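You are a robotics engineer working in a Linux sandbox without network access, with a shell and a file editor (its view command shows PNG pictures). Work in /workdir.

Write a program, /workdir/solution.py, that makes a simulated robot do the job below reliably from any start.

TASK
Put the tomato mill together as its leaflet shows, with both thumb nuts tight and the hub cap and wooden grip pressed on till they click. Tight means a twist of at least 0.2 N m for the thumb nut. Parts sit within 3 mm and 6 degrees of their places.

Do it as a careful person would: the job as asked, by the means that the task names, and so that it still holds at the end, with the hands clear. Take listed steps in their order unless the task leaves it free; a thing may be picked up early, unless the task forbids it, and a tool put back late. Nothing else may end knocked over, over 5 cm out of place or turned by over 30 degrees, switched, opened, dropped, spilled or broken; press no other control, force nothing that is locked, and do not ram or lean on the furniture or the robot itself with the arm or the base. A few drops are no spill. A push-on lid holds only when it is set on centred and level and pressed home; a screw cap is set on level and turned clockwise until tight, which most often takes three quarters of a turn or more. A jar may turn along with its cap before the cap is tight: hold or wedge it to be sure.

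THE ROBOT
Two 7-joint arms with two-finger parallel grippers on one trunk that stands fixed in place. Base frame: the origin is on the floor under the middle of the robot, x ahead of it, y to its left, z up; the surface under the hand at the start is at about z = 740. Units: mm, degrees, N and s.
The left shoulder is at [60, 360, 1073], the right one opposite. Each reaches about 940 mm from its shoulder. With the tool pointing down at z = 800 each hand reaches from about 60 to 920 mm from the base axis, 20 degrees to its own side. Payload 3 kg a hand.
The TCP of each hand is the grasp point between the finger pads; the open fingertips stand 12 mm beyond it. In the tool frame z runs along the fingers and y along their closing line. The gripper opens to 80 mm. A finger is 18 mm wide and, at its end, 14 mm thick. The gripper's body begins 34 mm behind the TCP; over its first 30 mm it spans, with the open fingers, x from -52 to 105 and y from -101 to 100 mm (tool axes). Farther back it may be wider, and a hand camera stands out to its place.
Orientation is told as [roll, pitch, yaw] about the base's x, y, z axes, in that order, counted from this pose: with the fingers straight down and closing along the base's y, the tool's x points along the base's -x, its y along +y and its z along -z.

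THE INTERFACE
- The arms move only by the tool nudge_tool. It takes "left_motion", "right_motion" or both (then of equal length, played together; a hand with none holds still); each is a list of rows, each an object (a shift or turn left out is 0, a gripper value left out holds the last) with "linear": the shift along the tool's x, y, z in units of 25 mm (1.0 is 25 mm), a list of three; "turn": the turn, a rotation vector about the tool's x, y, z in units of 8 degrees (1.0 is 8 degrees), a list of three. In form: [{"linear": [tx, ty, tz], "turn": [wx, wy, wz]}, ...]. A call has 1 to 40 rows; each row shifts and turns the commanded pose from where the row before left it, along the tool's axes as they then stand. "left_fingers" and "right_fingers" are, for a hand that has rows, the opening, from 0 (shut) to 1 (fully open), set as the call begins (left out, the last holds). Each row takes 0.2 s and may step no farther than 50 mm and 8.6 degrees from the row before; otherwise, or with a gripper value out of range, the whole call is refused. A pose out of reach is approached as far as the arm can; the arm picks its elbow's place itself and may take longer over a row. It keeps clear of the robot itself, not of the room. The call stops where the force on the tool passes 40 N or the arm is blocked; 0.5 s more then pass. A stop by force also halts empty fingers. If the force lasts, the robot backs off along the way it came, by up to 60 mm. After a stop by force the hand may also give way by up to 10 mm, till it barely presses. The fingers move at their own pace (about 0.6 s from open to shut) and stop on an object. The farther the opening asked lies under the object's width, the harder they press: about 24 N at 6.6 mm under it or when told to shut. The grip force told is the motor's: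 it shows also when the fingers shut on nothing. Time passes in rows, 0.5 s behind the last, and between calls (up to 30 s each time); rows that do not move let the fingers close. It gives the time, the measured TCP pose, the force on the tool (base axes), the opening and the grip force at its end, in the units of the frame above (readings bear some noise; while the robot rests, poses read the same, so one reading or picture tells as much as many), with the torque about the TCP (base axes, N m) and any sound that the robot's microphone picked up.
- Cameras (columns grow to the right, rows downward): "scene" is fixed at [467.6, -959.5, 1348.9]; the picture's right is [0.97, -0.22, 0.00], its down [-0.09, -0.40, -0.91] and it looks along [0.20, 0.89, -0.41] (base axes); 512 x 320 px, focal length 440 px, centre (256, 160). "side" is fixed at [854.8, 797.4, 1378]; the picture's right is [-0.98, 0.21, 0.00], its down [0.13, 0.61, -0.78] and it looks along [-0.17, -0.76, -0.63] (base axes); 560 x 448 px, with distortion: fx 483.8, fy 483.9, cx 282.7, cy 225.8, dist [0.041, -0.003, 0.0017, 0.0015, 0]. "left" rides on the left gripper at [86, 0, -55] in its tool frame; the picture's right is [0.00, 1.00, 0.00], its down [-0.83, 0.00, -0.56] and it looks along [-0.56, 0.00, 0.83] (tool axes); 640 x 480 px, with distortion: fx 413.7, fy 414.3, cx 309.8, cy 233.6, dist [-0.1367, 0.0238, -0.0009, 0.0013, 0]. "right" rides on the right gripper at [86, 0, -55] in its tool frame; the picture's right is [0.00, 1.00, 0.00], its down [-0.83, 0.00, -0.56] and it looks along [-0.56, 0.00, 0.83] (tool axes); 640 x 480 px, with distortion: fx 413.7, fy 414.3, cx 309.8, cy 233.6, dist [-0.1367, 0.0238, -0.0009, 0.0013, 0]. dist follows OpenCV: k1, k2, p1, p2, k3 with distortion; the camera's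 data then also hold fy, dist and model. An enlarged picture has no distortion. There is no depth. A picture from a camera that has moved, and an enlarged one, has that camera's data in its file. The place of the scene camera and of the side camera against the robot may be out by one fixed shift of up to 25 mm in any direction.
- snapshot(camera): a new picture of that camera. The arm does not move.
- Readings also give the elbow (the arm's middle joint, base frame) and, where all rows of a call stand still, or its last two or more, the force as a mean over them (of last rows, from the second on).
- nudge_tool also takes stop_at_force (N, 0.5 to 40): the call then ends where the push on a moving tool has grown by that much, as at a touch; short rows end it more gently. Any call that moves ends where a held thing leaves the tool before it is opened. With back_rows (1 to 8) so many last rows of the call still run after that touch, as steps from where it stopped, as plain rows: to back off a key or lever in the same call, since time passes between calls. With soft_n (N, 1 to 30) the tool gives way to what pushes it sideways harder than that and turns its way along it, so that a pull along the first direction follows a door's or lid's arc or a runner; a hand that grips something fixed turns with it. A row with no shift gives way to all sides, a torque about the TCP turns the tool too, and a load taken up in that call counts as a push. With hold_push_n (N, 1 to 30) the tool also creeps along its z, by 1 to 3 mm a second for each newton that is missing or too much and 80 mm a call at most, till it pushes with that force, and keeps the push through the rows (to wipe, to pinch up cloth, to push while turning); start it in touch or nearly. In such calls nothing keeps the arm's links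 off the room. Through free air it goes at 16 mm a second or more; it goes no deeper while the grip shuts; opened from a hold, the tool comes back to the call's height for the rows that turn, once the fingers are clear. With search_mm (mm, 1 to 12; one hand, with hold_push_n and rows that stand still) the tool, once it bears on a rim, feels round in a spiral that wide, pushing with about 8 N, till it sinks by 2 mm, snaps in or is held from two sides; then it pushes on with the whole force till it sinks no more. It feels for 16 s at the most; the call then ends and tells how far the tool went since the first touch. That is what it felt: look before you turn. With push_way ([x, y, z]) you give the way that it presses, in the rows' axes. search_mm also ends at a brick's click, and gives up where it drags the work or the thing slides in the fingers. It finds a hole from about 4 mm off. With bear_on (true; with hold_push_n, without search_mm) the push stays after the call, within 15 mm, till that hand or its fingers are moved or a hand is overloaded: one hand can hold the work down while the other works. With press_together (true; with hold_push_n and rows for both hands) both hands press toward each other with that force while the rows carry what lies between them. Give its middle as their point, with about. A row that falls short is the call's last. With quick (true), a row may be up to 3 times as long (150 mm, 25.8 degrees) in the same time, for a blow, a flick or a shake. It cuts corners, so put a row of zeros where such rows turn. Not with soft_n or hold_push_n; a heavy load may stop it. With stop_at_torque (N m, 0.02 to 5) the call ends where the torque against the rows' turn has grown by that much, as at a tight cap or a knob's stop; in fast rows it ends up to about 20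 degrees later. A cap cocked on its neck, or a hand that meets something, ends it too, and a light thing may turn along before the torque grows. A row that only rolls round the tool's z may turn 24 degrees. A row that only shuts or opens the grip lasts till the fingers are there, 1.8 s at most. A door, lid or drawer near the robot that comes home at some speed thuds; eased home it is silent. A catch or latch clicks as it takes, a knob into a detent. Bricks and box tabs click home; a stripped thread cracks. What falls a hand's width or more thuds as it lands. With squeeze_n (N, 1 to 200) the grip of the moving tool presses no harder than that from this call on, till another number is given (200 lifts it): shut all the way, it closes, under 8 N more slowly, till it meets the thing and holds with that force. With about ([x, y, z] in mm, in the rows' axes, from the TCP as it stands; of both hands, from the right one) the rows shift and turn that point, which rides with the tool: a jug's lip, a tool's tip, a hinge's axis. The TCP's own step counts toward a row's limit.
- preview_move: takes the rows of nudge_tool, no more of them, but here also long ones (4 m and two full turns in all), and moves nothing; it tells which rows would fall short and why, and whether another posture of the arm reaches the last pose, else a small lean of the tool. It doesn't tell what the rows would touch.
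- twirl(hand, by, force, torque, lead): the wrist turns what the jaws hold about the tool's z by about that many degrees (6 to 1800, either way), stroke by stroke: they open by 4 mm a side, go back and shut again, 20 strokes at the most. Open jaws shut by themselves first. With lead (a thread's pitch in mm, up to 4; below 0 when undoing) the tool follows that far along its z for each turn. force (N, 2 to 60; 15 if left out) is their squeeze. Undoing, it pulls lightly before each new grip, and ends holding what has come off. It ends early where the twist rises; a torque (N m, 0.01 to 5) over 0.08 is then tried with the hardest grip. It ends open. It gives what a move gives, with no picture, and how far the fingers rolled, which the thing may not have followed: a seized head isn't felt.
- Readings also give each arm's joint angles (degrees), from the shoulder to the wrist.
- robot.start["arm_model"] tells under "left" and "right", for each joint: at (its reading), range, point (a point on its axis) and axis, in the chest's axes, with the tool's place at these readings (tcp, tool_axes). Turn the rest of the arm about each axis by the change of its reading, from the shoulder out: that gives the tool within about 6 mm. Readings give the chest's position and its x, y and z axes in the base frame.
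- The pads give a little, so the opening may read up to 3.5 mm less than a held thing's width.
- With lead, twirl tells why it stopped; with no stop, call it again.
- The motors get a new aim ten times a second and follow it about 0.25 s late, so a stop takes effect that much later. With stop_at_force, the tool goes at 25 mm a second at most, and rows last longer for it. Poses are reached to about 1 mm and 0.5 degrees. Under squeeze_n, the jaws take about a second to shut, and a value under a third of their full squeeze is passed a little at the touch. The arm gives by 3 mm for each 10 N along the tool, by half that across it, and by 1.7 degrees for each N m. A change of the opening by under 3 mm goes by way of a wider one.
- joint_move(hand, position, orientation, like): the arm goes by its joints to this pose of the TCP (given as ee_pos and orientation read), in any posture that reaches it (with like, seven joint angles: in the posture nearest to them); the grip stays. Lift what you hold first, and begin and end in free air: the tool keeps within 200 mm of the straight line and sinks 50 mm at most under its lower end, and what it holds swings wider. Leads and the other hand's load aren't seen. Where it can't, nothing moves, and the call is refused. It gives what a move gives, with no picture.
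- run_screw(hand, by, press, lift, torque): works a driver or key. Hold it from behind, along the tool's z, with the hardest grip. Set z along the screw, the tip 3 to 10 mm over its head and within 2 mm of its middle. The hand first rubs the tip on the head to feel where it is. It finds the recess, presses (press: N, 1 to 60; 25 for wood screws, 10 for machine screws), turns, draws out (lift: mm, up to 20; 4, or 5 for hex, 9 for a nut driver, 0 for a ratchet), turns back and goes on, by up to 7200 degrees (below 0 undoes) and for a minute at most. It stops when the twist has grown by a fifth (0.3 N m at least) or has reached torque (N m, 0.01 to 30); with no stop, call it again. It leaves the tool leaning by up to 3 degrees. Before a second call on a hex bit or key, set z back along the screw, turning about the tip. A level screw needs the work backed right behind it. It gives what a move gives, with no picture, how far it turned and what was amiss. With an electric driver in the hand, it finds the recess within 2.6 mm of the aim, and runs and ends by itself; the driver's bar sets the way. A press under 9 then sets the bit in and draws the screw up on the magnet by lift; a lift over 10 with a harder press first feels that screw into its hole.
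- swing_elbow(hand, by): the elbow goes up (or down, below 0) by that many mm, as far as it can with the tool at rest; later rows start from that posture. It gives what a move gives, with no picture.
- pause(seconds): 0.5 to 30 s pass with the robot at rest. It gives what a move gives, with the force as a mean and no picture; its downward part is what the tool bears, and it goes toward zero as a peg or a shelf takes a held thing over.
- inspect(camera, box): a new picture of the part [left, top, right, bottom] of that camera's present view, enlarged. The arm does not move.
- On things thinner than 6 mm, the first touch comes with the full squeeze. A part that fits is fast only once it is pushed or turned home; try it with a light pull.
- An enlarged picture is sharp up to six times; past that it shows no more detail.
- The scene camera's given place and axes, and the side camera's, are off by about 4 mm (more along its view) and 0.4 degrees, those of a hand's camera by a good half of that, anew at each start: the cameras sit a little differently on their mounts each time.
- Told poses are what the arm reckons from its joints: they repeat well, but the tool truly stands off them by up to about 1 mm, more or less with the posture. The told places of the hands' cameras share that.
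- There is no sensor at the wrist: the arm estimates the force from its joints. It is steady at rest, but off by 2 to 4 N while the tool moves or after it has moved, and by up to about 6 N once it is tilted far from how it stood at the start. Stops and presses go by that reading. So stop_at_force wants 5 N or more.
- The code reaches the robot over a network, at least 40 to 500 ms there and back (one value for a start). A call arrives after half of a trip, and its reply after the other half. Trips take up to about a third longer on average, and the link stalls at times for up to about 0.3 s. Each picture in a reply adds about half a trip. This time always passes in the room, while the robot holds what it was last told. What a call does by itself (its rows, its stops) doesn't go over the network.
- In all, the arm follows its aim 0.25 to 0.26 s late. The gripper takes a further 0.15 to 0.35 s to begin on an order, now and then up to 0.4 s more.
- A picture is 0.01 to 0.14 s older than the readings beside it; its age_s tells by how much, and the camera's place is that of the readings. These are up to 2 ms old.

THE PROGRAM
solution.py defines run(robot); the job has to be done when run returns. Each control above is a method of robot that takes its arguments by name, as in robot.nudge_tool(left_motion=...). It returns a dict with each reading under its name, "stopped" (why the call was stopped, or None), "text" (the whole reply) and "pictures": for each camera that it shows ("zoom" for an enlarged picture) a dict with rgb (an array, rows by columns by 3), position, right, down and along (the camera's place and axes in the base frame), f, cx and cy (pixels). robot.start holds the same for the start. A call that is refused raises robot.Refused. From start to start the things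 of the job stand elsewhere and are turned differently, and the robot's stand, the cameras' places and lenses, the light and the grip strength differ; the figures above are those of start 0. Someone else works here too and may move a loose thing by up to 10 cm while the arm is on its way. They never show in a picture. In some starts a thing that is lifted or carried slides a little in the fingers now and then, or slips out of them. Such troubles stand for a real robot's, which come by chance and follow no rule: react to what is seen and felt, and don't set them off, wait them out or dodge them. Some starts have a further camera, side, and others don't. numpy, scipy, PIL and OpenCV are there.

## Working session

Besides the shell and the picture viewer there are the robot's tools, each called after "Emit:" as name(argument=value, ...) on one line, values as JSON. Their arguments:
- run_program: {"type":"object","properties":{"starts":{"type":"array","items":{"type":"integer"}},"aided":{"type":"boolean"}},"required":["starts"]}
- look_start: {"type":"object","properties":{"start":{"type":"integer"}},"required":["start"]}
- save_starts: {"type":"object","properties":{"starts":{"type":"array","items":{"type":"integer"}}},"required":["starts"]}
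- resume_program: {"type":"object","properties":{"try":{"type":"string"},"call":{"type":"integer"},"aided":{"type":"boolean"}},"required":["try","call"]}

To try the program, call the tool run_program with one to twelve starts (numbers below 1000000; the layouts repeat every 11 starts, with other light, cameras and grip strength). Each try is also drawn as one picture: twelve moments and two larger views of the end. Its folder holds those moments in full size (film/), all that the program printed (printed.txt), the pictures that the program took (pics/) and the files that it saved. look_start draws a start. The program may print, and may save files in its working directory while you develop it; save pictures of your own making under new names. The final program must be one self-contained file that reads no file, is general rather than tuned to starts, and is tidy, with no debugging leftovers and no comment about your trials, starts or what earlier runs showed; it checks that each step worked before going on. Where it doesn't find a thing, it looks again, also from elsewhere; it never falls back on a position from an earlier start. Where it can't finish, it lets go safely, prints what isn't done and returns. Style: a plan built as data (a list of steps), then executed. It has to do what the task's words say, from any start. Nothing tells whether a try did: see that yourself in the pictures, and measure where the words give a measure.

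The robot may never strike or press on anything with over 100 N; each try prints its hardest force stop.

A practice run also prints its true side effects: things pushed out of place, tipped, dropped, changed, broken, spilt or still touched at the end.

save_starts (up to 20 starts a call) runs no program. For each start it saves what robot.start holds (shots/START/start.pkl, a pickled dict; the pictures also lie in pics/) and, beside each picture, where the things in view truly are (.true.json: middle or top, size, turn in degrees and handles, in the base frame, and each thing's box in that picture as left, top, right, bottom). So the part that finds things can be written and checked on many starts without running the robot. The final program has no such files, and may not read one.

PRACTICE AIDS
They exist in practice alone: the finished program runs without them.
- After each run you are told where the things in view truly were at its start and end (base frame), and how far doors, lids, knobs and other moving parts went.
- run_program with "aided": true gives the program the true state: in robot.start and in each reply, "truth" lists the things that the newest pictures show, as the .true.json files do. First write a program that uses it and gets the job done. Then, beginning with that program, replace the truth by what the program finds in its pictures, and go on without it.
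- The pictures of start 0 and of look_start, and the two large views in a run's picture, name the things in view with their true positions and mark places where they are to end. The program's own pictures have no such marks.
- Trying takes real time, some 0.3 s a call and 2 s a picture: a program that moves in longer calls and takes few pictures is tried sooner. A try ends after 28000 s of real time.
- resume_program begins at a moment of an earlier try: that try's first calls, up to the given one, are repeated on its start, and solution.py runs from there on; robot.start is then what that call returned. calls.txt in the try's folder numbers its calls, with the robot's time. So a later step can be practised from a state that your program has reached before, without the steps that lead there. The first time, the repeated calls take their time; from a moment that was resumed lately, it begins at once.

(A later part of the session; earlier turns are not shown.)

```bash
cd /workdir; cat src/g_bench.py src/h_planning.py
```

```text
# ---------------------------------------------------------------- what is known of the table

AREA = (480, -400), (990, 520)      # the part of the table that the hands may get to
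NOTHING = np.zeros((0, 3))
PLATE = TABLE + 18      # the top of the stand's plate
Sighting = namedtuple("Sighting", "merit score fit")


def patches_within(mask, region, least):
    """The connected patches of the mask that have at least so many cells within the region."""
    patches, count = ndimage.label(mask)
    return mask & (np.bincount(patches[region], minlength=count + 1)[patches] >= least)


class Bench:
    """The parts, the bare table top and whatever else lies on it."""

    def __init__(self):
        self.parts = [Part(kind) for kind in KINDS for _ in range(2 if kind in ("nut", "sleeve") else 1)]
        self.stand = self.parts[0]
        self.stand.fitted = True
        self.mill = pose(turn=(0, 0, -90))      # the stand's last known pose, its x to the robot's right
        self.slide = np.zeros(3)                # how far it is still to be slid
        self.clutter, self.table, self.inland, self.mapped = NOTHING, None, None, False

    def known(self, but=()):
        return [part for part in self.parts if part.pose is not None and part not in but
                and not (part.fitted and self.stand.pose is None)]

    def loose(self, but=()):
        return [part for part in self.known(but) if not part.fitted]

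    def missing(self):
        return [part for part in self.parts if part.pose is None]

    def fitted(self, kind):
        return next(part for part in self.parts if part.fitted and part.kind == kind)

    def bodies(self, but=()):
        return [(part.shape, part.pose) for part in self.known(but)]

    def mill_bodies(self):
        return self.bodies(self.loose())

    def mill_points(self):
        return np.vstack([NOTHING] + [part.points() for part in self.known(self.loose())])

    def relief(self, but=(), extra=NOTHING):
        return Relief(np.vstack([self.clutter, extra] + [part.points() for part in self.known(but)]))

    def foreseen(self, part):
        """The bulk of the mill as it will stand when this part's turn comes."""
        T = nudged(self.mill, self.slide)
        bowl = [] if part.kind in ("cup", "bowl") else [apply(raised(T, 78), SHAPES["bowl"].cloud)]
        return np.vstack([self.stand.points(T)] + bowl)

    def put(self, part, T):
        """Note a part's pose; what is fitted to the stand goes along with it."""
        if part is self.stand:
            yaw = heading(self.mill[:3, 0])
            T = pose((*T[:2, 3], TABLE), (0, 0, yaw + wrap(heading(T[:3, 0]) - yaw, 180)))
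            for other in self.parts[1:]:
                if other.fitted:
                    other.pose = T @ inverse(self.mill) @ other.pose
            self.mill = T
        part.pose = T

    def refit(self, part, views, T=None, free=False):
        """Fit a part that lies still, or the mill as a whole, near a pose; with free, its height and tilt too."""
        T = part.pose if T is None else T
        level = abs(T[2, 2]) > 0.999 and not free
        spread = (3, 3, 3, 5, 5, 5) if free else (3, 3, 0.4, *[0.05 if level else 1.5] * 2, 5 if part.period or not level else 0)
        riders = [other for other in self.parts if part.fitted and other.fitted and other is not part]
        bodies = [(part.shape, T)] + [(other.shape, T @ inverse(self.mill) @ other.pose) for other in riders]
        result = fit(bodies, views, spread, self.bodies([part] + riders))
        return result._replace(pose=slid_to(T, result.pose)) if level else result

    def recheck(self, views, near=np.inf):
        """See whether things so near a camera are still where they were; returns those that are gone."""
        gone = []
        for part in self.loose() + [self.stand] * (self.stand.pose is not None):
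            if any(view.within(view.project(part.middle()), 25) and flat(part.middle() - view.tool[:3, 3]) < near
                   for view in views):
                result = self.refit(part, views)
                if result.shown > 0.45 and result.quality < 0.3:
                    gone.append(part)
                elif result.shown > 0.3 and result.good and flat((result.pose - part.pose)[:3, 3]) > 3:
                    self.put(part, result.pose)
        for part in gone:
            part.pose = None
        return gone

    def doubt(self, part, sweep, rest):
        """For each cell, how unlikely it is that the part lies there so."""
        cells = Relief.cells(sweep.places())
        doubt = 0.2 * (Relief(self.clutter).widened(10)[cells] > TABLE) + 0.05 * part.perched(rest)
        if self.table is not None:
            doubt[self.table[cells] < 16] = 2
        for other in self.known():
            top = PLATE if other is self.stand else other.points()[:, 2].max()
            if top > part.shape.bottom(rest) + 1 or other.kind == part.kind:
                doubt[sweep.cover(other.points())] = 2
        return doubt

    def sightings(self, part, sweeps, rests):
        """Fits of the part, lying in one of these rests, wherever the views suggest it: the likeliest first."""
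        large = part.shape.radius > 70
        sweep, found = sweeps[large], []
        for rest, period in rests:
            for score, T in sweep.guesses(part.shape, rest, period, self.doubt(part, sweep, rest), 3 if large else 6):
                result = self.refit(part, sweep.views, T)
                vain = sum(flat(place - apply(T, part.shape.middle)) < 15 for place in part.decoys)
                if result.shown > 0.2:
                    found.append(Sighting(0.6 * result.quality + 0.6 * score - 0.3 * vain, score, result))
        return sorted(found, key=lambda sighting: -sighting.merit)

    def turned_best(self, part, views, T, angles=(0,)):
        """The best fit at these turns about the vertical; a bowl's faint ears are looked for all round."""
        angles = range(0, 180, 7) if part.kind == "bowl" else angles
        return best_fit(self.refit(part, views, nudged(T, turn=angle * Z)) for angle in angles)

    def search_about(self, part, views, T):
        """The best fit near the pose T of the part lying any way, be it on the table or on something low."""
        middle, reach = apply(T, part.shape.middle)[:2], part.shape.radius + 45
        sweep = Sweep(views, middle - reach, middle + reach, 3 if part.shape.radius > 70 else 1.5)
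        astray = 2 * (np.linalg.norm(sweep.places() - middle, axis=-1) > 35)
        results = [self.refit(part, views, part.resting(T))]
        rests = [(*rest, floor > TABLE) for floor in (TABLE, TABLE + 12, PLATE) for rest in part.rest_poses(floor)]
        for rest, period, free in rests + [(*rest, True) for rest in part.leaning_poses()]:
            doubt = astray + self.doubt(part, sweep, part.resting(rest, PLATE))
            for _, guess in sweep.guesses(part.shape, rest, period, doubt, 2):
                result = self.refit(part, views, guess, free)
                results.append(result._replace(edges=result.edges - 0.05 * free))
        return best_fit(results)

    def search(self, sweeps):
        """Note the missing parts that plainly stand upright on the table."""
        for part in self.missing():
            for _, score, result in self.sightings(part, sweeps, part.rest_poses()[:1]):
                if part.pose is None and result.quality > 0.42 and result.shown > 0.3 and score > 0.5:
                    self.put(part, self.turned_best(part, sweeps[0].views, result.pose).pose)

    def read_table(self, views):
        """Map the bare table top, and take what is neither table nor part for something to keep off."""
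        sweep = Sweep(views, *AREA, 3)
        plain, odd = np.zeros((2, *sweep.shape))
        for view, spots, shown in sweep.warps(9):
            unexplained = np.ones(view.free.shape, np.uint8)
            for part in self.known():
                outline = view.project(part.points(), keep=True)
                cv2.fillConvexPoly(unexplained, cv2.convexHull(np.round(outline).astype(np.int32)), 0)
            shown = shown * cv2.remap(cv2.erode(unexplained, None, iterations=5), spots, None, cv2.INTER_NEAREST)
            colours = view.sample(spots)
            level = np.log((colours.mean(-1) + 6) / (view.grey.mean() + 6))
            rough = cv2.morphologyEx(level, cv2.MORPH_GRADIENT, np.ones((3, 3), np.uint8))
            bare = (view.tone(colours, "steel") > 0.4) & (level > -0.7) & (level < 0.45) & (rough < 0.25)
            plain, odd = plain + shown * bare, odd + shown * ~bare
        places = sweep.places()
        points = np.vstack([part.points() for part in self.known()])[:, :2]
        among = Relief.inland(points)[Relief.cells(places)] > 0
        table = patches_within(ndimage.binary_opening(plain > odd, iterations=2), among, 30)
        around = np.array(list(itertools.product(*zip(points.min(0) - (70, 160), points.max(0) + (25, 10)))))
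        self.table, self.mapped = Relief.inland(places[table]), not self.missing()
        self.inland = np.minimum(self.table, Relief.inland(around))
        things = ndimage.binary_opening((odd >= plain) & (odd > 0), np.ones((3, 3)))
        things = ndimage.binary_closing(patches_within(things, self.inland[Relief.cells(places)] > 25, 100), iterations=3)
        heights = np.where(ndimage.binary_erosion(things, iterations=3), 27, 12)       # a rim may be mere shadow
        self.clutter = np.c_[places[things], TABLE + heights[things]]


# ---------------------------------------------------------------- choosing ways, grasps and places

HIGH = TABLE + 215      # an empty hand travels at least this high
# others are the loose parts in the way; room is the space that a plan needs, as points.
Hold = namedtuple("Hold", "cost hand grasp start tool others")
Release = namedtuple("Release", "cost tool settled tumbles")
Spot = namedtuple("Spot", "cost release others room")
Shove = namedtuple("Shove", "cost hand tool opening shift others room frees")
STANDOFF = 7            # how far behind a part the fingers come down to push it
NOWHERE = Spot(np.inf, None, set(), NOTHING)


def route(hand, goal, relief):
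    """Poses that lead to a point over the goal: high for an empty hand, as low as is clear for a loaded one."""
    body = hand_points(hand.width)[::2]
    if hand.held:
        body = np.vstack([body, hand.held.points(hand.carried)])
    pace, berth, margin, floor = (25, 14, 14, TABLE) if hand.held else (42, 24, 25, HIGH)
    straight = [hand.aim] + hand.line(hand.aim, goal, 5, 2)
    aside = np.cross(unit((goal - hand.aim)[:3, 3] * (1, 1, 0)), Z)
    best = np.inf, None
    for detour in (0, 50, -50, 100, -100) if hand.held else (0,):
        via = [nudged(straight[len(straight) // 2], detour * aside)] if detour else []
        ends = [raised(T, TABLE - T[2, 3]) for T in [hand.aim] + via + [goal]]
        poses = ends[:1] + sum((hand.line(a, b, pace) for a, b in zip(ends, ends[1:])), [])
        gaps = np.array([relief.gap(np.vstack([apply(T, body), hand.forearm(T)]), berth) for T in poses])
        heights = np.maximum(TABLE + margin - gaps, floor)
        heights[-1] = max(heights[-1], goal[2, 3])
        heights = ndimage.maximum_filter1d(heights, 5 if hand.held else 3)
        heights = np.minimum(np.maximum.accumulate(heights), np.maximum.accumulate(heights[::-1])[::-1])
        if not hand.held:
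            heights = np.maximum(heights, np.linspace(hand.aim[2, 3], goal[2, 3], len(poses)))
        poses = [raised(T, height - TABLE) for T, height in zip(poses, heights)]
        cost = (heights - TABLE).sum() + 2 * abs(detour) + 1e4 * sum(np.isinf(hand.strain(T)) for T in poses[1:-1])
        best = min(best, (cost, poses), key=lambda pair: pair[0])
    return best[1]


def backed(tool):
    """The pose from which the fingers slide onto a part."""
    return tool @ pose((0, 0, -18))


def awkwardness(hand, tool, opening, relief):
    """How hard it is for the hand to take hold, or let go, in this pose; infinite where it can't."""
    lean = 180 - tilt_of(tool)
    cost = 0.4 * lean + hand.strain(tool) if lean < 72 else np.inf
    for T in (tool, backed(tool))[:1 + (lean > 10)]:
        if cost < np.inf:
            cost += relief.crowding(T, opening) / (1 + (lean > 10))
    headroom = relief.gap(hand.forearm(tool), 14) if cost < np.inf else 0
    return cost + 30 * (headroom < 25) if headroom > 8 else np.inf


def arm_room(hand, tool, opening):
    """The space that an arm takes up to grasp in this pose, as points."""
    body = hand_points(opening)
    return np.vstack([apply(tool, body), apply(backed(tool), body), hand.forearm(tool) - 14 * Z])


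def toll(parts):
    """The cost of moving these parts out of the way."""
    return sum(100 + 2 * part.shape.radius for part in parts)


class Room:
    """What stands round a part, now or later on. The movable parts may be cleared away first.

    A hand that comes in level may pass under the mill's bowl.
    """

    def __init__(self, bench, part, movable=(), later=False, level=False):
        extra = bench.foreseen(part) if later else NOTHING
        self.eaves = [other for other in bench.known(bench.loose()) if level and other.kind == "bowl"]
        self.part, self.relief = part, bench.relief([part, *self.eaves], extra)
        self.loose = {other: Relief(other.points()) for other in movable}
        self.fixed = bench.relief([part, *self.eaves, *movable], extra) if movable else self.relief

    def hindrance(self, hand, tool, opening):
        """How hard it is to take hold in this pose, and the loose parts that have to go first."""
        if any(bowl.shape.depth(apply(inverse(bowl.pose) @ tool, PALM.cloud)).max() > -4 for bowl in self.eaves):
            return np.inf, set()
        cost = awkwardness(hand, tool, opening, self.relief)
        if cost < np.inf or not self.loose:
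            return cost, set()
        cost = awkwardness(hand, tool, opening, self.fixed) + 20
        return cost, {other for other, relief in self.loose.items()
                      if cost < np.inf and flat(other.middle() - tool[:3, 3]) < 170 + 4 * other.shape.radius
                      and awkwardness(hand, tool, opening, relief) == np.inf}

    def holds(self, hand, T, fitting=False):
        """The ways for the hand to pick the part up from the pose T, the easiest first."""
        part, found = self.part, []
        for U in [T] + [part.turned_over(T)] * part.flips:
            for grasp in part.grasps:
                tool = U @ grasp.pose
                if tool[2, 2] < -0.69 and abs(tool[2, 1]) < 0.56 and (grasp.fits or not fitting):
                    cost, others = self.hindrance(hand, tool, grasp.opening)
                    if cost < np.inf:
                        cost += grasp.cost + 0.03 * abs(hand.yaw(tool) - hand.yaw(hand.aim))
                        found.append(Hold(cost, hand, grasp, U, tool, others))
        return sorted(found, key=lambda hold: hold.cost + toll(hold.others))


def tipped(up, towards_up, most):
    """The rotation that turns the direction up onto towards_up, by at most so many degrees."""
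    angle = np.degrees(np.arccos(np.clip(up @ towards_up, -1, 1)))
    return pose(turn=unit(np.cross(up, towards_up) + 1e-7 * Y) * min(angle, most))


def release(part, grasp, rank):
    """How to let a part go over the origin so that it comes to lie in its rest of that rank; None if there is no way.

    Where the hand can't stand it down squarely, the part is let go leaning, or from a little above the table.
    """
    carried, rest = inverse(grasp.pose), part.rests[rank]
    axis = carried[:3, 2]
    ups = ([carried[:3, :3] @ apply(pose(turn=angle * Z), rest) for angle in range(0, 360, part.period)] if part.period
           else [rest[2] * axis + flat(rest) * unit(axis[2] * axis - Z + 1e-6 * X)])
    up = min(ups + [-up for up in ups] * part.flips, key=lambda up: up[2])
    options, leeway = [], grasp.leeway if part.period or rank == 0 else STEADY
    for lean in (0, 6, 11, *range(STEADY, leeway + 1, 8)):
        tool = tipped(apply(tipped(up, -Z, lean), up), Z, 180)
        points = part.points(tool @ carried)
        foot = points[points[:, 2] < points[:, 2].min() + 1].mean(0)
        tool = nudged(tool, (-foot[0], -foot[1], TABLE - part.shape.bottom(tool @ carried)))
        drop = max(TABLE + 1 - apply(tool, finger_points(round(grasp.opening)))[:, 2].min(),
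                   TABLE + 4 - apply(tool, PALM.cloud)[:, 2].min(), 0)
        if tool[2, 2] < -0.35 and drop <= (20 if leeway > 3 * STEADY else 4):
            fall = pose(TABLE * Z) @ tipped(tool[:3, :3] @ up, Z, 180) @ pose(-TABLE * Z)
            settled = part.resting(fall @ tool @ carried)
            centring = pose(-apply(settled, part.shape.middle) * (1, 1, 0))
            options.append(Release(2 * lean + 3 * drop, centring @ raised(tool, drop), centring @ settled,
                                   lean > STEADY or drop > 0))
    return min(options, key=lambda option: option.cost, default=None)


class Places:
    """The spots of the table where a part may be left: for the left hand, or if need be anywhere."""

    def __init__(self, bench, room, left, reserved, anywhere):
        self.room, self.part, self.left, self.inland = room, room.part, left, bench.inland
        self.later, tall = Room(bench, self.part, list(room.loose), later=True), self.part.shape.high[2]
        heights = room.fixed.widened(4) - TABLE
        taken = Relief(reserved[reserved[:, 2] < TABLE + tall + 12] * (1, 1, 0) + (TABLE + 1) * Z).widened(10) - TABLE
        far = [Relief.CELL * cv2.distanceTransform((np.maximum(heights, taken) < level).astype(np.uint8), cv2.DIST_L2, 3)
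               for level in (0.5, 45)]
        self.space = np.minimum(far[0] * (0.65 if tall > 45 else 1), far[1] * 0.6)
        spots = Relief.LOW + Relief.CELL * (np.argwhere((self.inland > 25)[::5, ::5]) * 5 + 0.5)
        remote = ((np.linalg.norm(spots - left.shoulder[:2], axis=1) > 785)
                  | (np.linalg.norm(spots - left.home[:2, 3] * (1, -1), axis=1) < APART))
        self.spots, self.remote = spots[~remote | anywhere], remote[~remote | anywhere]

    def options(self, hold, way):
        """Where the part, let go in this way, finds room, the likeliest first: cost, spot, move, parts in the way."""
        options, loose = [], list(self.room.loose)
        for angle in range(0, 360, 20):
            turn = pose(turn=(0, 0, angle + yaw_of(hold.tool) - yaw_of(way.tool)))
            footprint = few(self.part.points(turn @ way.settled), 80)[:, :2]
            cells = Relief.cells(self.spots[:, None] + footprint)
            space, inland = self.space[cells].min(1), self.inland[cells].min(1)
            met = np.array([self.room.loose[other].widened(14)[cells].max(1) > TABLE for other in loose], bool)
            met = met.reshape(len(loose), len(self.spots))
            costs = (way.cost + 0.12 * np.linalg.norm(self.spots - hold.tool[:2, 3], axis=1) + 0.15 * abs(wrap(angle))
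                     + 2.5 * np.maximum(32 - space, 0) + 0.8 * np.maximum(60 - inland, 0) + toll([self.part]) * self.remote)
            options += [(costs[i], i, pose((*self.spots[i], 0)) @ turn,
                         hold.others | {other for other, hit in zip(loose, met[:, i]) if hit})
                        for i in np.flatnonzero((space > 4) & (inland > 18))]
        return sorted(options, key=lambda option: option[0] + toll(option[-1]))

    def next_holds(self, T, rank):
        """The easiest hold, if there is one, by which the part is got on from the pose T in its rest of that rank."""
        holds = self.later.holds(self.left, T, fitting=rank == 0)
        return list(itertools.islice((hold for hold in holds if rank == 0 or any(
            release(self.part, hold.grasp, better) for better in range(rank))), 1))

    def best(self, hold, rank):
        """The best spot for the part, held so, to lie in its rest of that rank."""
        hand, way, best, tried = hold.hand, release(self.part, hold.grasp, rank), NOWHERE, Counter()
        for cost, i, move, others in self.options(hold, way) if way else []:
            if cost + toll(others) >= best.cost or len(tried) > 60:
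                break
            if tried[i] > (2 if self.part.period or rank else 0):
                continue
            tool, settled = move @ way.tool, move @ way.settled
            more, crowd = self.room.hindrance(hand, tool, hold.grasp.opening)
            cost, others = cost + more + 0.1 * abs(hand.yaw(tool) - hand.yaw(hold.tool)), others | crowd
            if cost + toll(others) < best.cost:
                again = self.next_holds(settled, rank)
                tried[i] += not again
                if again or self.remote[i]:
                    others = others.union(*[next_hold.others for next_hold in again])
                    cost += toll(others) + (again[0].cost if again else 30)
                    room = [arm_room(h.hand, h.tool, h.grasp.opening) for h in [hold, hold._replace(tool=tool)] + again]
                    spot = Spot(cost, way._replace(tool=tool, settled=settled), others,
                                np.vstack(room + [self.part.points(settled)]))
                    best = min(best, spot, key=lambda spot: spot.cost)
        return best


def shovers(hand, part, way):
    """Poses and openings for sliding a part that way: the fingers shut behind it to push, or astride it to pull."""
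    middle = apply(part.pose, part.shape.skin.mean(0)) * (1, 1, 0) + max(part.shape.bottom(part.pose), TABLE) * Z
    outward, across = unit((middle - hand.shoulder) * (1, 1, 0)), np.cross(Z, way)
    along, aside, up = ((part.points() - middle) @ np.c_[way, across, Z]).T
    rear, opening = along[(up < 14) & (np.abs(aside) < 14)].min(initial=0), round(np.ptp(aside)) + SPARE
    ways = [(0, yaw, lean) for yaw in range(0, 360, 90) for lean in (0 * Z, 26 * way, 26 * outward, 42 * outward)]
    ways += [(opening, yaw, -lean * way) for yaw in (0, 180) for lean in (0, 28, 38, 47) if opening <= 80]
    for opening, yaw, lean in ways:
        tool = tool_pose((0, 0, 0), heading(way) + yaw, np.cross(lean, Z))
        tips = apply(tool, finger_points(opening))
        tips = tips[tips[:, 2] < tips[:, 2].min() + 11]
        offset = ((aside.min() + aside.max()) / 2 * across - (tips @ way).mean() * way if opening
                  else (rear - STANDOFF - (tips @ way).max()) * way)
        yield nudged(tool, middle + offset + (3 - tips[:, 2].min()) * Z), opening


def shoves(bench, hands, part, movable):
    """Ways to slide a part out of a tight place, the best first."""
    room, under, found = Room(bench, part, movable), Room(bench, part, movable, level=True), []
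    touching = lambda relief, shift, berth: np.mean(relief.widened(berth)[Relief.cells(part.points() + shift)] > TABLE)

    def farther(shove, shift, room):
        travel = shift + unit(shift) * STANDOFF * (not shove.opening)
        cost, others = room.hindrance(shove.hand, nudged(shove.tool, travel), shove.opening)
        met = {other for other, relief in room.loose.items() if touching(relief, shift, 4) > touching(relief, 0, 4)}
        return shove._replace(cost=max(shove.cost, cost), shift=shift, others=shove.others | others | met)

    itself = Relief(part.points())
    for angle in heading(bench.mill[:3, 0]) + np.arange(0, 360, 15):
        going = [Shove(cost + 30 * (not opening), hand, tool, opening, None, others, None, False)
                 for hand in hands for tool, opening in shovers(hand, part, towards(angle))
                 if awkwardness(hand, tool, opening, itself) < np.inf
                 for cost, others in [(under if opening else room).hindrance(hand, tool, opening)]]
        for shift in np.outer(range(20, 121, 20), towards(angle)):
            going = [farther(shove, shift, under) for shove in going if shove.cost < np.inf]
            if (not going or touching(room.fixed, shift, 4) > touching(room.fixed, 0, 4)
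                    or bench.inland[Relief.cells(part.points() + shift)].min() < 10):
                break
            best = min((farther(shove, shift, room) for shove in going), key=lambda shove: shove.cost + toll(shove.others))
            if best.cost < np.inf and not touching(room.fixed, shift, 0):
                after = [hold.cost + toll(hold.others | best.others) for hand in hands
                         for hold in room.holds(hand, part.resting(nudged(part.pose, shift)))]
                cost = best.cost + min(after, default=2000 + toll(best.others)) + 0.3 * flat(shift)
                space = np.vstack([arm_room(best.hand, best.tool, best.opening), part.points()])
                found.append(best._replace(cost=cost + 100 * touching(room.fixed, shift, 44), frees=bool(after),
                                           room=np.vstack([space + share * shift for share in (0, 0.5, 1)])))
    return sorted(found, key=lambda shove: shove.cost)


def lookouts(hand, other, targets, bodies, relief, beside):
    """Poses from which the hand's camera sees the targets, the best first.

    Each target is a set of points with the bodies, besides the given ones, that may hide them.
    With beside, the view is a low one, across the other hand's line of sight.
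    """
    focus = np.mean([points.mean(0) for points, _ in targets], 0)
    straight, across = heading(focus - hand.shoulder), heading(focus - apply(other.tool, CAMERA[:3, 3]))
    crowd = cKDTree(apply(other.tool, hand_points(other.width)))
    asides, dips = (range(-12, 70, 12), (16, 27, 38)) if beside else (range(-100, 101, 20), (42, 56))
    options = []
    for aside, dip, distance in itertools.product(asides, dips, (270, 350)):
        level = towards(straight + aside)
        eye = focus - distance * (level * np.cos(np.radians(dip)) - Z * np.sin(np.radians(dip)))
        tool = tool_pose((0, 0, 0), straight + aside, np.cross(level, Z) * (56 - dip))
        tool = nudged(tool, eye - apply(tool, CAMERA[:3, 3]))
        body = np.vstack([apply(tool, hand_points(80)[::3]), hand.forearm(tool)])
        if hand.strain(tool) < 15 and relief.gap(body, 24) > 20 and crowd.query(body, distance_upper_bound=60)[0].min() > 55:
            shown = min(in_sight(points, eye, bodies + more).mean() for points, more in targets)
            angle = abs(np.sin(np.radians(straight + aside - across))) if beside else 1 - abs(aside) / 1000
            options.append(((0.05 + shown) * angle / np.sqrt(distance), tool))
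    return [tool for _, tool in sorted(options, key=lambda option: -option[0])]
```

```bash
cd /workdir; sed -n 1,380p src/i_job.py
```

```text
# ---------------------------------------------------------------- the job

# A part goes on its guide, at a place in the guide's frame. It first meets the mill entry mm above that
# place and is let go drop mm above it. A long part halts on its way down, to be seen on both posts.
# Where a part catches, it is rubbed round and twisted by so many degrees.
Fitting = namedtuple("Fitting", "action kind guide at entry drop halt twist", defaults=(0, 0, 0))
# A part that can turn is set straight by pinching it where it belongs: at this place in the stand's
# frame, along a line at this angle to the posts' line, where it is so wide.
Pinch = namedtuple("Pinch", "action kind at line width")
Slide = namedtuple("Slide", "action kind")
PLAN = [
    Slide("draw_near", "stand"),
    Fitting("set_in", "cup", "stand", (0, 0, 18), entry=4),
    Fitting("set_in", "bowl", "stand", (0, 0, 78), entry=53, halt=43, twist=0.6),
    Fitting("set_in", "sieve", "bowl", (0, 0, 3), entry=20),
    Fitting("set_in", "spindle", "sieve", (0, 0, 3), entry=28),
    Fitting("set_in", "sleeve", "stand", (POST, 0, 128), entry=48),
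    Fitting("set_in", "sleeve", "stand", (-POST, 0, 128), entry=48),
    Fitting("set_in", "spring", "spindle", (0, 0, 24), entry=78, drop=9),
    Fitting("set_in", "bridge", "stand", (0, 0, 150), entry=36, halt=18, twist=0.6),
    Fitting("screw_on", "nut", "stand", (POST, 0, 162), entry=14, drop=7),
    Fitting("screw_on", "nut", "stand", (-POST, 0, 162), entry=14, drop=7),
    Pinch("true_up", "spindle", (0, 0, 179), line=120, width=10.2),
    Fitting("set_in", "crank", "spindle", (0, 0, 81.5), entry=21, twist=7),
    Fitting("press_on", "grip", "crank", (CRANK, 0, 12), entry=16),
    Pinch("true_up", "crank", (CRANK, 0, 206), line=90, width=24.5),
    Fitting("press_on", "cap", "spindle", (0, 0, 94), entry=8),     # last, since it levels the crank
]
TRIES = 8           # for each step
TIGHT = 0.2         # N m
PITCH = 1.25        # of the posts' thread
# Where the hands look from: over the near half of the table, and then down on its far half.
SURVEYS = [[(side, tool_pose((640, y, 1040), 0, (0, 8, 0))) for side, y in ((0, 300), (0, 130), (1, -20), (1, -190))],
           [(side, tool_pose((x, y, 1030), yaw, (0, -30, 0)))
            for side, x, y, yaw in ((0, 810, 340, -175), (0, 790, 130, -180), (1, 760, 0, 190), (1, 790, -200, 180))]]


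class Job:
    def __init__(self, robot):
        readings = dict(robot.start)
        self.hands = self.left, self.right = [Hand(robot, name, readings) for name in ("left", "right")]
        self.bench, self.troubles = Bench(), (Trouble, robot.Refused)

    # ------------------------------------------------------------ moving and looking

    def other(self, hand):
        return self.right if hand is self.left else self.left

    def travel(self, hand, goal, opening=None):
        """Bring the hand over the goal."""
        options = {} if opening is None else {hand.name + "_fingers": min(opening / 80, 1.0)}
        for _ in range(2):
            if hand.twisted:
                hand.untwist()
            poses = route(hand, goal, self.bench.relief([hand.held]))
            if options and hand.aim[2, 3] < poses[0][2, 3] - 20:
                hand.move(poses[:1])
            hand.move(poses, 25 if hand.held else 45, **options)
            if not hand.twisted:
                break

    def park(self, hand):
        if np.linalg.norm((hand.aim - hand.home)[:3, 3]) > 30:
            self.travel(hand, hand.home, 80)

    def take_lookout(self, hand, targets, bodies, beside=False):
        """Bring an empty hand to where it sees the targets; tells whether it could."""
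        relief = self.bench.relief([self.other(hand).held], np.vstack([points for points, _ in targets]))
        for tool in lookouts(hand, self.other(hand), targets, bodies, relief, beside)[:6]:
            poses = route(hand, tool, relief)
            if hand.can_follow(poses[:-1:3] + [poses[-1], tool]):
                self.travel(hand, tool, 80)
                hand.move([tool])
                return True
        return False

    def look(self, hand, points=None):
        view = hand.look(points)
        view.blockers = self.other(hand).bodies()
        return view

    def look_round(self, hand):
        gone = self.bench.recheck([self.look(hand)], 230)
        if gone:
            raise Trouble("the " + " and the ".join(part.kind for part in gone) + " can't be seen where last found")

    def look_close(self, hand, part):
        result = self.bench.refit(part, [self.look(hand, part.points())])
        if not result.good and (result.quality < 0.3 or flat((result.pose - part.pose)[:3, 3]) > 3):
            part.lose(part.pose)
            raise Trouble(f"the {part.kind} can't be seen where last found")
        self.bench.put(part, result.pose)

    def see_held(self, hand, view):
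        """Find how the part sits in the fingers; it may have slid down or swung in them."""
        part = hand.held
        sag = 1.5 if hand.hold.grasp.width < 6 else 0.6
        spread = (1, sag * 0.6, 3, sag, 2.5, 1.5 if part.period else 0)

        def fit_after(slid, swung):
            T = raised(hand.tool @ pose(turn=swung * Y) @ hand.carried, -slid)
            result = fit([(part.shape, T)], [view], spread, self.bench.bodies([part]), (4, 1.5, 1), hand.tool)
            return result._replace(edges=result.edges - 0.006 * (slid + abs(swung)))

        result = best_fit(fit_after(slid, 0) for slid in (0, 5, 10))
        if result.quality < 0.45:
            result = best_fit([result] + [fit_after(slid, swung) for slid in (0, 5) for swung in (-18, -12, -6, 6, 12, 18)])
        if result.quality > 0.3:
            hand.carried = inverse(hand.tool) @ part.fit_turn(result.pose, [view], self.bench.bodies([part]))
        return result.quality > 0.25

    # ------------------------------------------------------------ finding the parts

    def calibrate(self, hand, views):
        hand.grey = np.mean([table_grey(view) for view in views], 0)
        mount, found = find_mount(views)
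        hand.mount = mount if found > 0.65 else CAMERA
        for view in views:
            view.grey = hand.grey
            view.mount_at(hand.mount)

    def survey(self, step):
        """Look the table over from above; look closer, and again from elsewhere, while a part is missing."""
        bench, views = self.bench, []
        for stops in SURVEYS:
            for side, goal in stops:
                hand = self.hands[side]
                self.park(self.other(hand))
                self.travel(hand, goal, 80)
                views.append(self.look(hand))
            for hand in self.hands:
                if hand.grey is None:
                    self.calibrate(hand, [view for view in views if view.hand == hand.name])
            bench.recheck(views)
            sweeps = [Sweep(views, *AREA, cell) for cell in (1.5, 3)]
            if bench.table is None:
                bench.search(sweeps)
            if bench.table is None and len(bench.known()) > 5:
                bench.read_table(views[:4])
            for part in bench.missing():
                self.track_down(part, sweeps, step)
            if not bench.missing():
                break
        if not bench.mapped and len(bench.known()) > 5:
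            bench.read_table(views[:4])

    def track_down(self, part, sweeps, step):
        """Take a close look at the places where a missing part may be, its guide among them."""
        bench, looks, places = self.bench, [], []
        if part is bench.stand:
            for sighting in bench.sightings(part, sweeps, part.rest_poses())[:1]:
                if sighting.fit.quality > 0.33:
                    bench.put(part, sighting.fit.pose)
        elif bench.stand.pose is not None:
            for merit, _, result in bench.sightings(part, sweeps, part.rest_poses() + part.rest_poses(PLATE)):
                place = apply(result.pose, part.shape.middle)
                if merit > 0.42 and len(looks) < 3 and all(flat(place - other) > 25 for other in places):
                    places.append(place)
                    looks.append((merit, functools.partial(self.seek_on_table, part, result.pose, sweeps[0].views)))
            if part.kind == step.kind and isinstance(step, Fitting):
                looks.append((0.65, functools.partial(self.seek_on_guide, part, step)))
        for _, seek in sorted(looks, key=lambda look: -look[0]):
            if part.pose is None:
                seek()

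    def seek_on_table(self, part, T, views=()):
        """Look closely for a part at about the pose T; other views of the place help to tell how it lies."""
        points = part.points(T)
        for hand in sorted(self.hands, key=lambda hand: flat(T[:3, 3] - hand.shoulder)):
            self.park(self.other(hand))
            if self.take_lookout(hand, [(few(points), [])], self.bench.bodies([part])):
                view = self.look(hand, np.vstack([points - 20, points + 20]))
                result = self.bench.turned_best(part, [view], T)
                if result.quality < 0.55 or part.perched(T):
                    result = self.bench.search_about(part, [view, *views], result.pose)
                return self.bench.put(part, result.pose) if result.good else part.lose(T)

    def seek_on_guide(self, part, step):
        views, _ = self.views_of(step, part, self.seat(step, height=step.entry / 2), self.face_seat(step, part))
        angles = range(0, part.period, 10) if part.period in (120, 360) else [0]
        result = best_fit(self.fit_on_guide(step, part, views, angle) for angle in angles)
        crown = result.pose[2, 3] + 0.6 * part.shape.high[2]
        top = fit([(part.shape, result.pose)], views, [0.5] * 6, self.bench.mill_bodies(), (1.5, 1),
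                  near=lambda points: points[:, 2] > crown)
        if result.good and top.good:
            part.pose = result.pose

    # ------------------------------------------------------------ picking up and putting down

    def pick(self, part, hold):
        hand, grasp, part.pose = hold.hand, hold.grasp, hold.start
        self.park(self.other(hand))
        self.travel(hand, raised(backed(hold.tool), 27), grasp.opening)
        self.look_round(hand)
        hand.move([raised(backed(part.pose @ grasp.pose), 27)])
        self.look_close(hand, part)
        tool = part.pose @ grasp.pose
        hand.move([raised(backed(tool), 27), raised(backed(tool), 8)], 12)
        hand.feel(backed(tool), 9, 5) or hand.feel(tool, 9, 5)
        if np.linalg.norm((hand.aim - tool)[:3, 3]) > 2.5:
            hand.move([backed(hand.aim)], 10)
            raise Trouble(f"the fingers met something on their way to the {part.kind}")
        hand.fingers(0)
        if abs((closed := hand.width) - grasp.width) > 3:
            hand.fingers(grasp.opening)
            hand.move([backed(hand.aim)], 10)
            part.lose(part.pose)
            raise Trouble(f"the fingers closed to {closed} mm on the {part.kind}")
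        hand.held, hand.hold, hand.carried, part.clicked = part, hold, inverse(grasp.pose), False
        if not self.lift(hand):
            self.let_go(hand)
            raise Trouble(f"the {part.kind} is stuck")
        self.see_held(hand, self.look(hand, part.points(hand.tool @ hand.carried)))

    def lift(self, hand):
        """Lift the held part off the table, or ease it off the mill; tells whether it came free."""
        points = hand.held.points(hand.tool @ hand.carried)
        rise = max(-Relief(self.bench.mill_points()).gap(points, 2), 0) + 14
        top = raised(hand.aim, rise)
        for _ in range(3):
            if not hand.feel(top, 14, 4):
                return True
            hand.rub(raised(hand.aim, 1), 1.2, 1)
        return False

    def let_go(self, hand):
        """Open the fingers and draw them back; the part is taken to stay where it is."""
        part, hand.held = hand.held, None
        part.pose = hand.tool @ hand.carried
        hand.fingers(hand.hold.grasp.opening)
        hand.move([backed(hand.aim), raised(backed(hand.aim), 27)], 10)

    def free_spot(self, hand):
        """A spot for the held part, where it stands the right way up if that can be done."""
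        part = hand.held
        places = Places(self.bench, Room(self.bench, part), self.left, NOTHING, True)
        hold = Hold(0, hand, hand.hold.grasp._replace(pose=inverse(hand.carried)), None, hand.aim, set())
        for rank in range(len(part.rests)):
            if (spot := places.best(hold, rank)).cost < np.inf:
                return spot
        raise Trouble(f"there is no free spot for the {part.kind}")

    def set_down(self, hand, spot):
        part, (_, tool, settled, tumbles) = hand.held, spot.release
        touch = TABLE - part.shape.bottom(tool @ hand.carried)
        tool = raised(tool, max(touch, 0) if tumbles else touch)
        self.travel(hand, raised(tool, 12))
        hand.move([raised(tool, 12)], 20)
        if hand.feel(raised(tool, 0 if tumbles else -6)):
            hand.feel(raised(hand.aim, 0.5), 20)
        elif not tumbles:
            raise Trouble(f"the {part.kind} didn't meet the table")
        self.let_go(hand)
        part.pose = settled

    def gets_there(self, hand, tool):
        easy = hand.strain(tool) == 0 and tilt_of(tool) > 150
        return easy or hand.can_follow([raised(hand.aim, max(HIGH - hand.aim[2, 3], 0)),
                                        raised(backed(tool), HIGH - tool[2, 3]), backed(tool), tool])

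    def plan_shift(self, part, reserved, anywhere, movable):
        """A hold by which the part can be taken to a spot, as near upright as may be, and that spot; else a shove."""
        for rank, clearing in itertools.product(range(len(part.rests)), ([], movable)):
            room = Room(self.bench, part, clearing)
            places, plans = Places(self.bench, room, self.left, reserved, anywhere), []
            holds = sorted((hold for hand in self.hands for hold in room.holds(hand, part.pose)),
                           key=lambda hold: hold.cost + toll(hold.others))
            holds = (hold for hold in holds if release(part, hold.grasp, rank) and self.gets_there(hold.hand, hold.tool))
            for tried, hold in enumerate(itertools.islice(holds, 8)):
                spot = places.best(hold, rank)
                plans += [(hold, spot)] * int(spot.cost < np.inf)
                if plans and tried >= 2:
                    break
            if plans:
                return min(plans, key=lambda plan: plan[0].cost + plan[1].cost)
        for shove in shoves(self.bench, self.hands, part, movable)[:8]:
            if (shove.frees or not anywhere) and self.gets_there(shove.hand, shove.tool):
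                return None, shove
        raise Stuck(f"neither hand can get at the {part.kind}")

    def shift(self, part, reserved=NOTHING, anywhere=False, staying=()):
        """Take a part to a free spot outside the reserved space, first clearing what is in the way and needn't stay."""
        staying = [*staying, part]
        for _ in range(5):
            hold, plan = self.plan_shift(part, reserved, anywhere, self.bench.loose(staying))
            if not plan.others and hold is None:
                return self.shove(part, plan)
            if not plan.others:
                self.pick(part, hold)
                return self.set_down(hold.hand, plan)
            for other in sorted(plan.others, key=lambda other: -other.shape.high[2]):
                try:
                    self.shift(other, np.vstack([reserved, plan.room]), True, staying)
                except Stuck:
                    staying.append(other)
                    break
        raise Stuck(f"the way to the {part.kind} can't be cleared")

    def shove(self, part, shove):
        """Slide a part that neither hand can pick up out of its tight place. To pull it, the hand comes in level."""
        hand, grasp, way = shove.hand, inverse(part.pose) @ shove.tool, unit(shove.shift)
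        entry, slack = (shove.shift, 0) if shove.opening else (0, STANDOFF)
        self.park(self.other(hand))
        self.travel(hand, nudged(shove.tool, entry), 80)
        self.look_round(hand)
        hand.fingers(shove.opening)
        tool, T = part.pose @ grasp, part.pose
        hand.move([raised(nudged(tool, entry), height) for height in (45, 22)], 25)
        if not hand.feel(nudged(tool, entry), 8, 3):
            if shove.opening:
                hand.feel(tool, 8, 4)
                hand.fingers(0)
            start = hand.tool
            hand.feel(nudged(tool, shove.shift + slack * way + Z), 12, 4)
            T = part.resting(nudged(T, way * max(way @ (hand.tool - start)[:3, 3] - slack, 0)))
            hand.feel(nudged(hand.aim, (T - part.pose)[2, 3] * Z - slack / 2 * way), 8, 4)
            hand.fingers(shove.opening)
        hand.move([raised(hand.aim, 45)], 15)
        self.bench.put(part, T)
        self.seek_on_table(part, T)
        if part.pose is None:
            raise Trouble(f"the {part.kind} can't be seen where it was slid to")

    # ------------------------------------------------------------ putting a part on the mill

    def seat(self, step, angle=0, height=0):
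        """The pose of the step's part at its seat or so high over it, turned by this angle from the stand."""
        guide = self.bench.fitted(step.guide).pose
        square = nudged(guide @ pose(step.at), turn=(heading(self.bench.mill[:3, 0]) - heading(guide[:3, 0])) * Z)
        return square @ pose(height * Z, angle * Z)

    def settled(self, step, angle):
        """The pose that the part comes to rest in at its seat."""
        droop = DROOPS.get(step.kind, 0)
        return self.seat(step, angle, 0.2 * droop) @ pose(turn=droop * Y)

    def plan_fit(self, part, step):
        """The easiest way for the left hand to take the part to its seat: cost, hold and the seat's turn."""
        hand, room, seat = self.left, Room(self.bench, part), self.seat(step)
        best, costs = (np.inf, None, None), {}
        for hold in room.holds(hand, part.pose, fitting=True) if part.upright() else []:
            for angle in range(0, 360, part.period or 15):
                tool = seat @ pose(step.drop * Z, angle * Z) @ hold.grasp.pose
                key = tuple(np.round(tool[:3], 1).ravel())
                if key not in costs:
                    costs[key] = (room.hindrance(hand, tool, hold.grasp.opening)[0] + hand.strain(raised(tool, step.entry + 14))
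                                  + 0.3 * abs(wrap(yaw_of(tool) + 40)))
                cost = (hold.cost + costs[key] + 0.08 * abs(hand.yaw(tool) - hand.yaw(hold.tool))
                        + 0.02 * flat((hold.tool - seat)[:3, 3]))
                best = min(best, (cost, hold, angle), key=lambda option: option[0])
        return best

    def fetch(self, step):
        """Get a part for this step into the left hand; tells the turn with which it is to sit."""
        for _ in range(5):
            parts = [part for part in self.bench.loose() if part.kind == step.kind]
            if not parts:
                raise Trouble(f"no {step.kind} can be found")
            cost, hold, angle, part = min(((*self.plan_fit(part, step), part) for part in parts), key=lambda plan: plan[0])
            if cost < np.inf:
                self.pick(part, hold)
                return angle
            self.shift(max(parts, key=lambda part: (part.upright(), -flat(part.middle() - self.left.shoulder))))
        raise Trouble(f"the {step.kind} can't be brought to hand")

    def contact(self, step, part):
        """A test for points that lie near the last stretch of the part's way to its seat."""
        tree = cKDTree(np.vstack([part.points(self.seat(step, height=height))
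                                  for height in np.linspace(step.drop, step.entry, 4)]))
        return lambda points: tree.query(points, distance_upper_bound=22)[0] < 22

    def watch(self, step, part):
        """Send the right hand to where it sees the part and its guide from the side; tells the hands that see them."""
        guide, held = self.bench.fitted(step.guide), (part.shape, self.left.tool @ self.left.carried)
        spots = guide.points()[self.contact(step, part)(guide.points())]
        targets = [(few(spots[spots[:, 2] > spots[:, 2].max() - 25]), [held]),
                   (few(part.points(held[1])), [(guide.shape, guide.pose)])]
        bodies = self.bench.bodies(self.bench.loose() + [guide]) + self.left.bodies()
```

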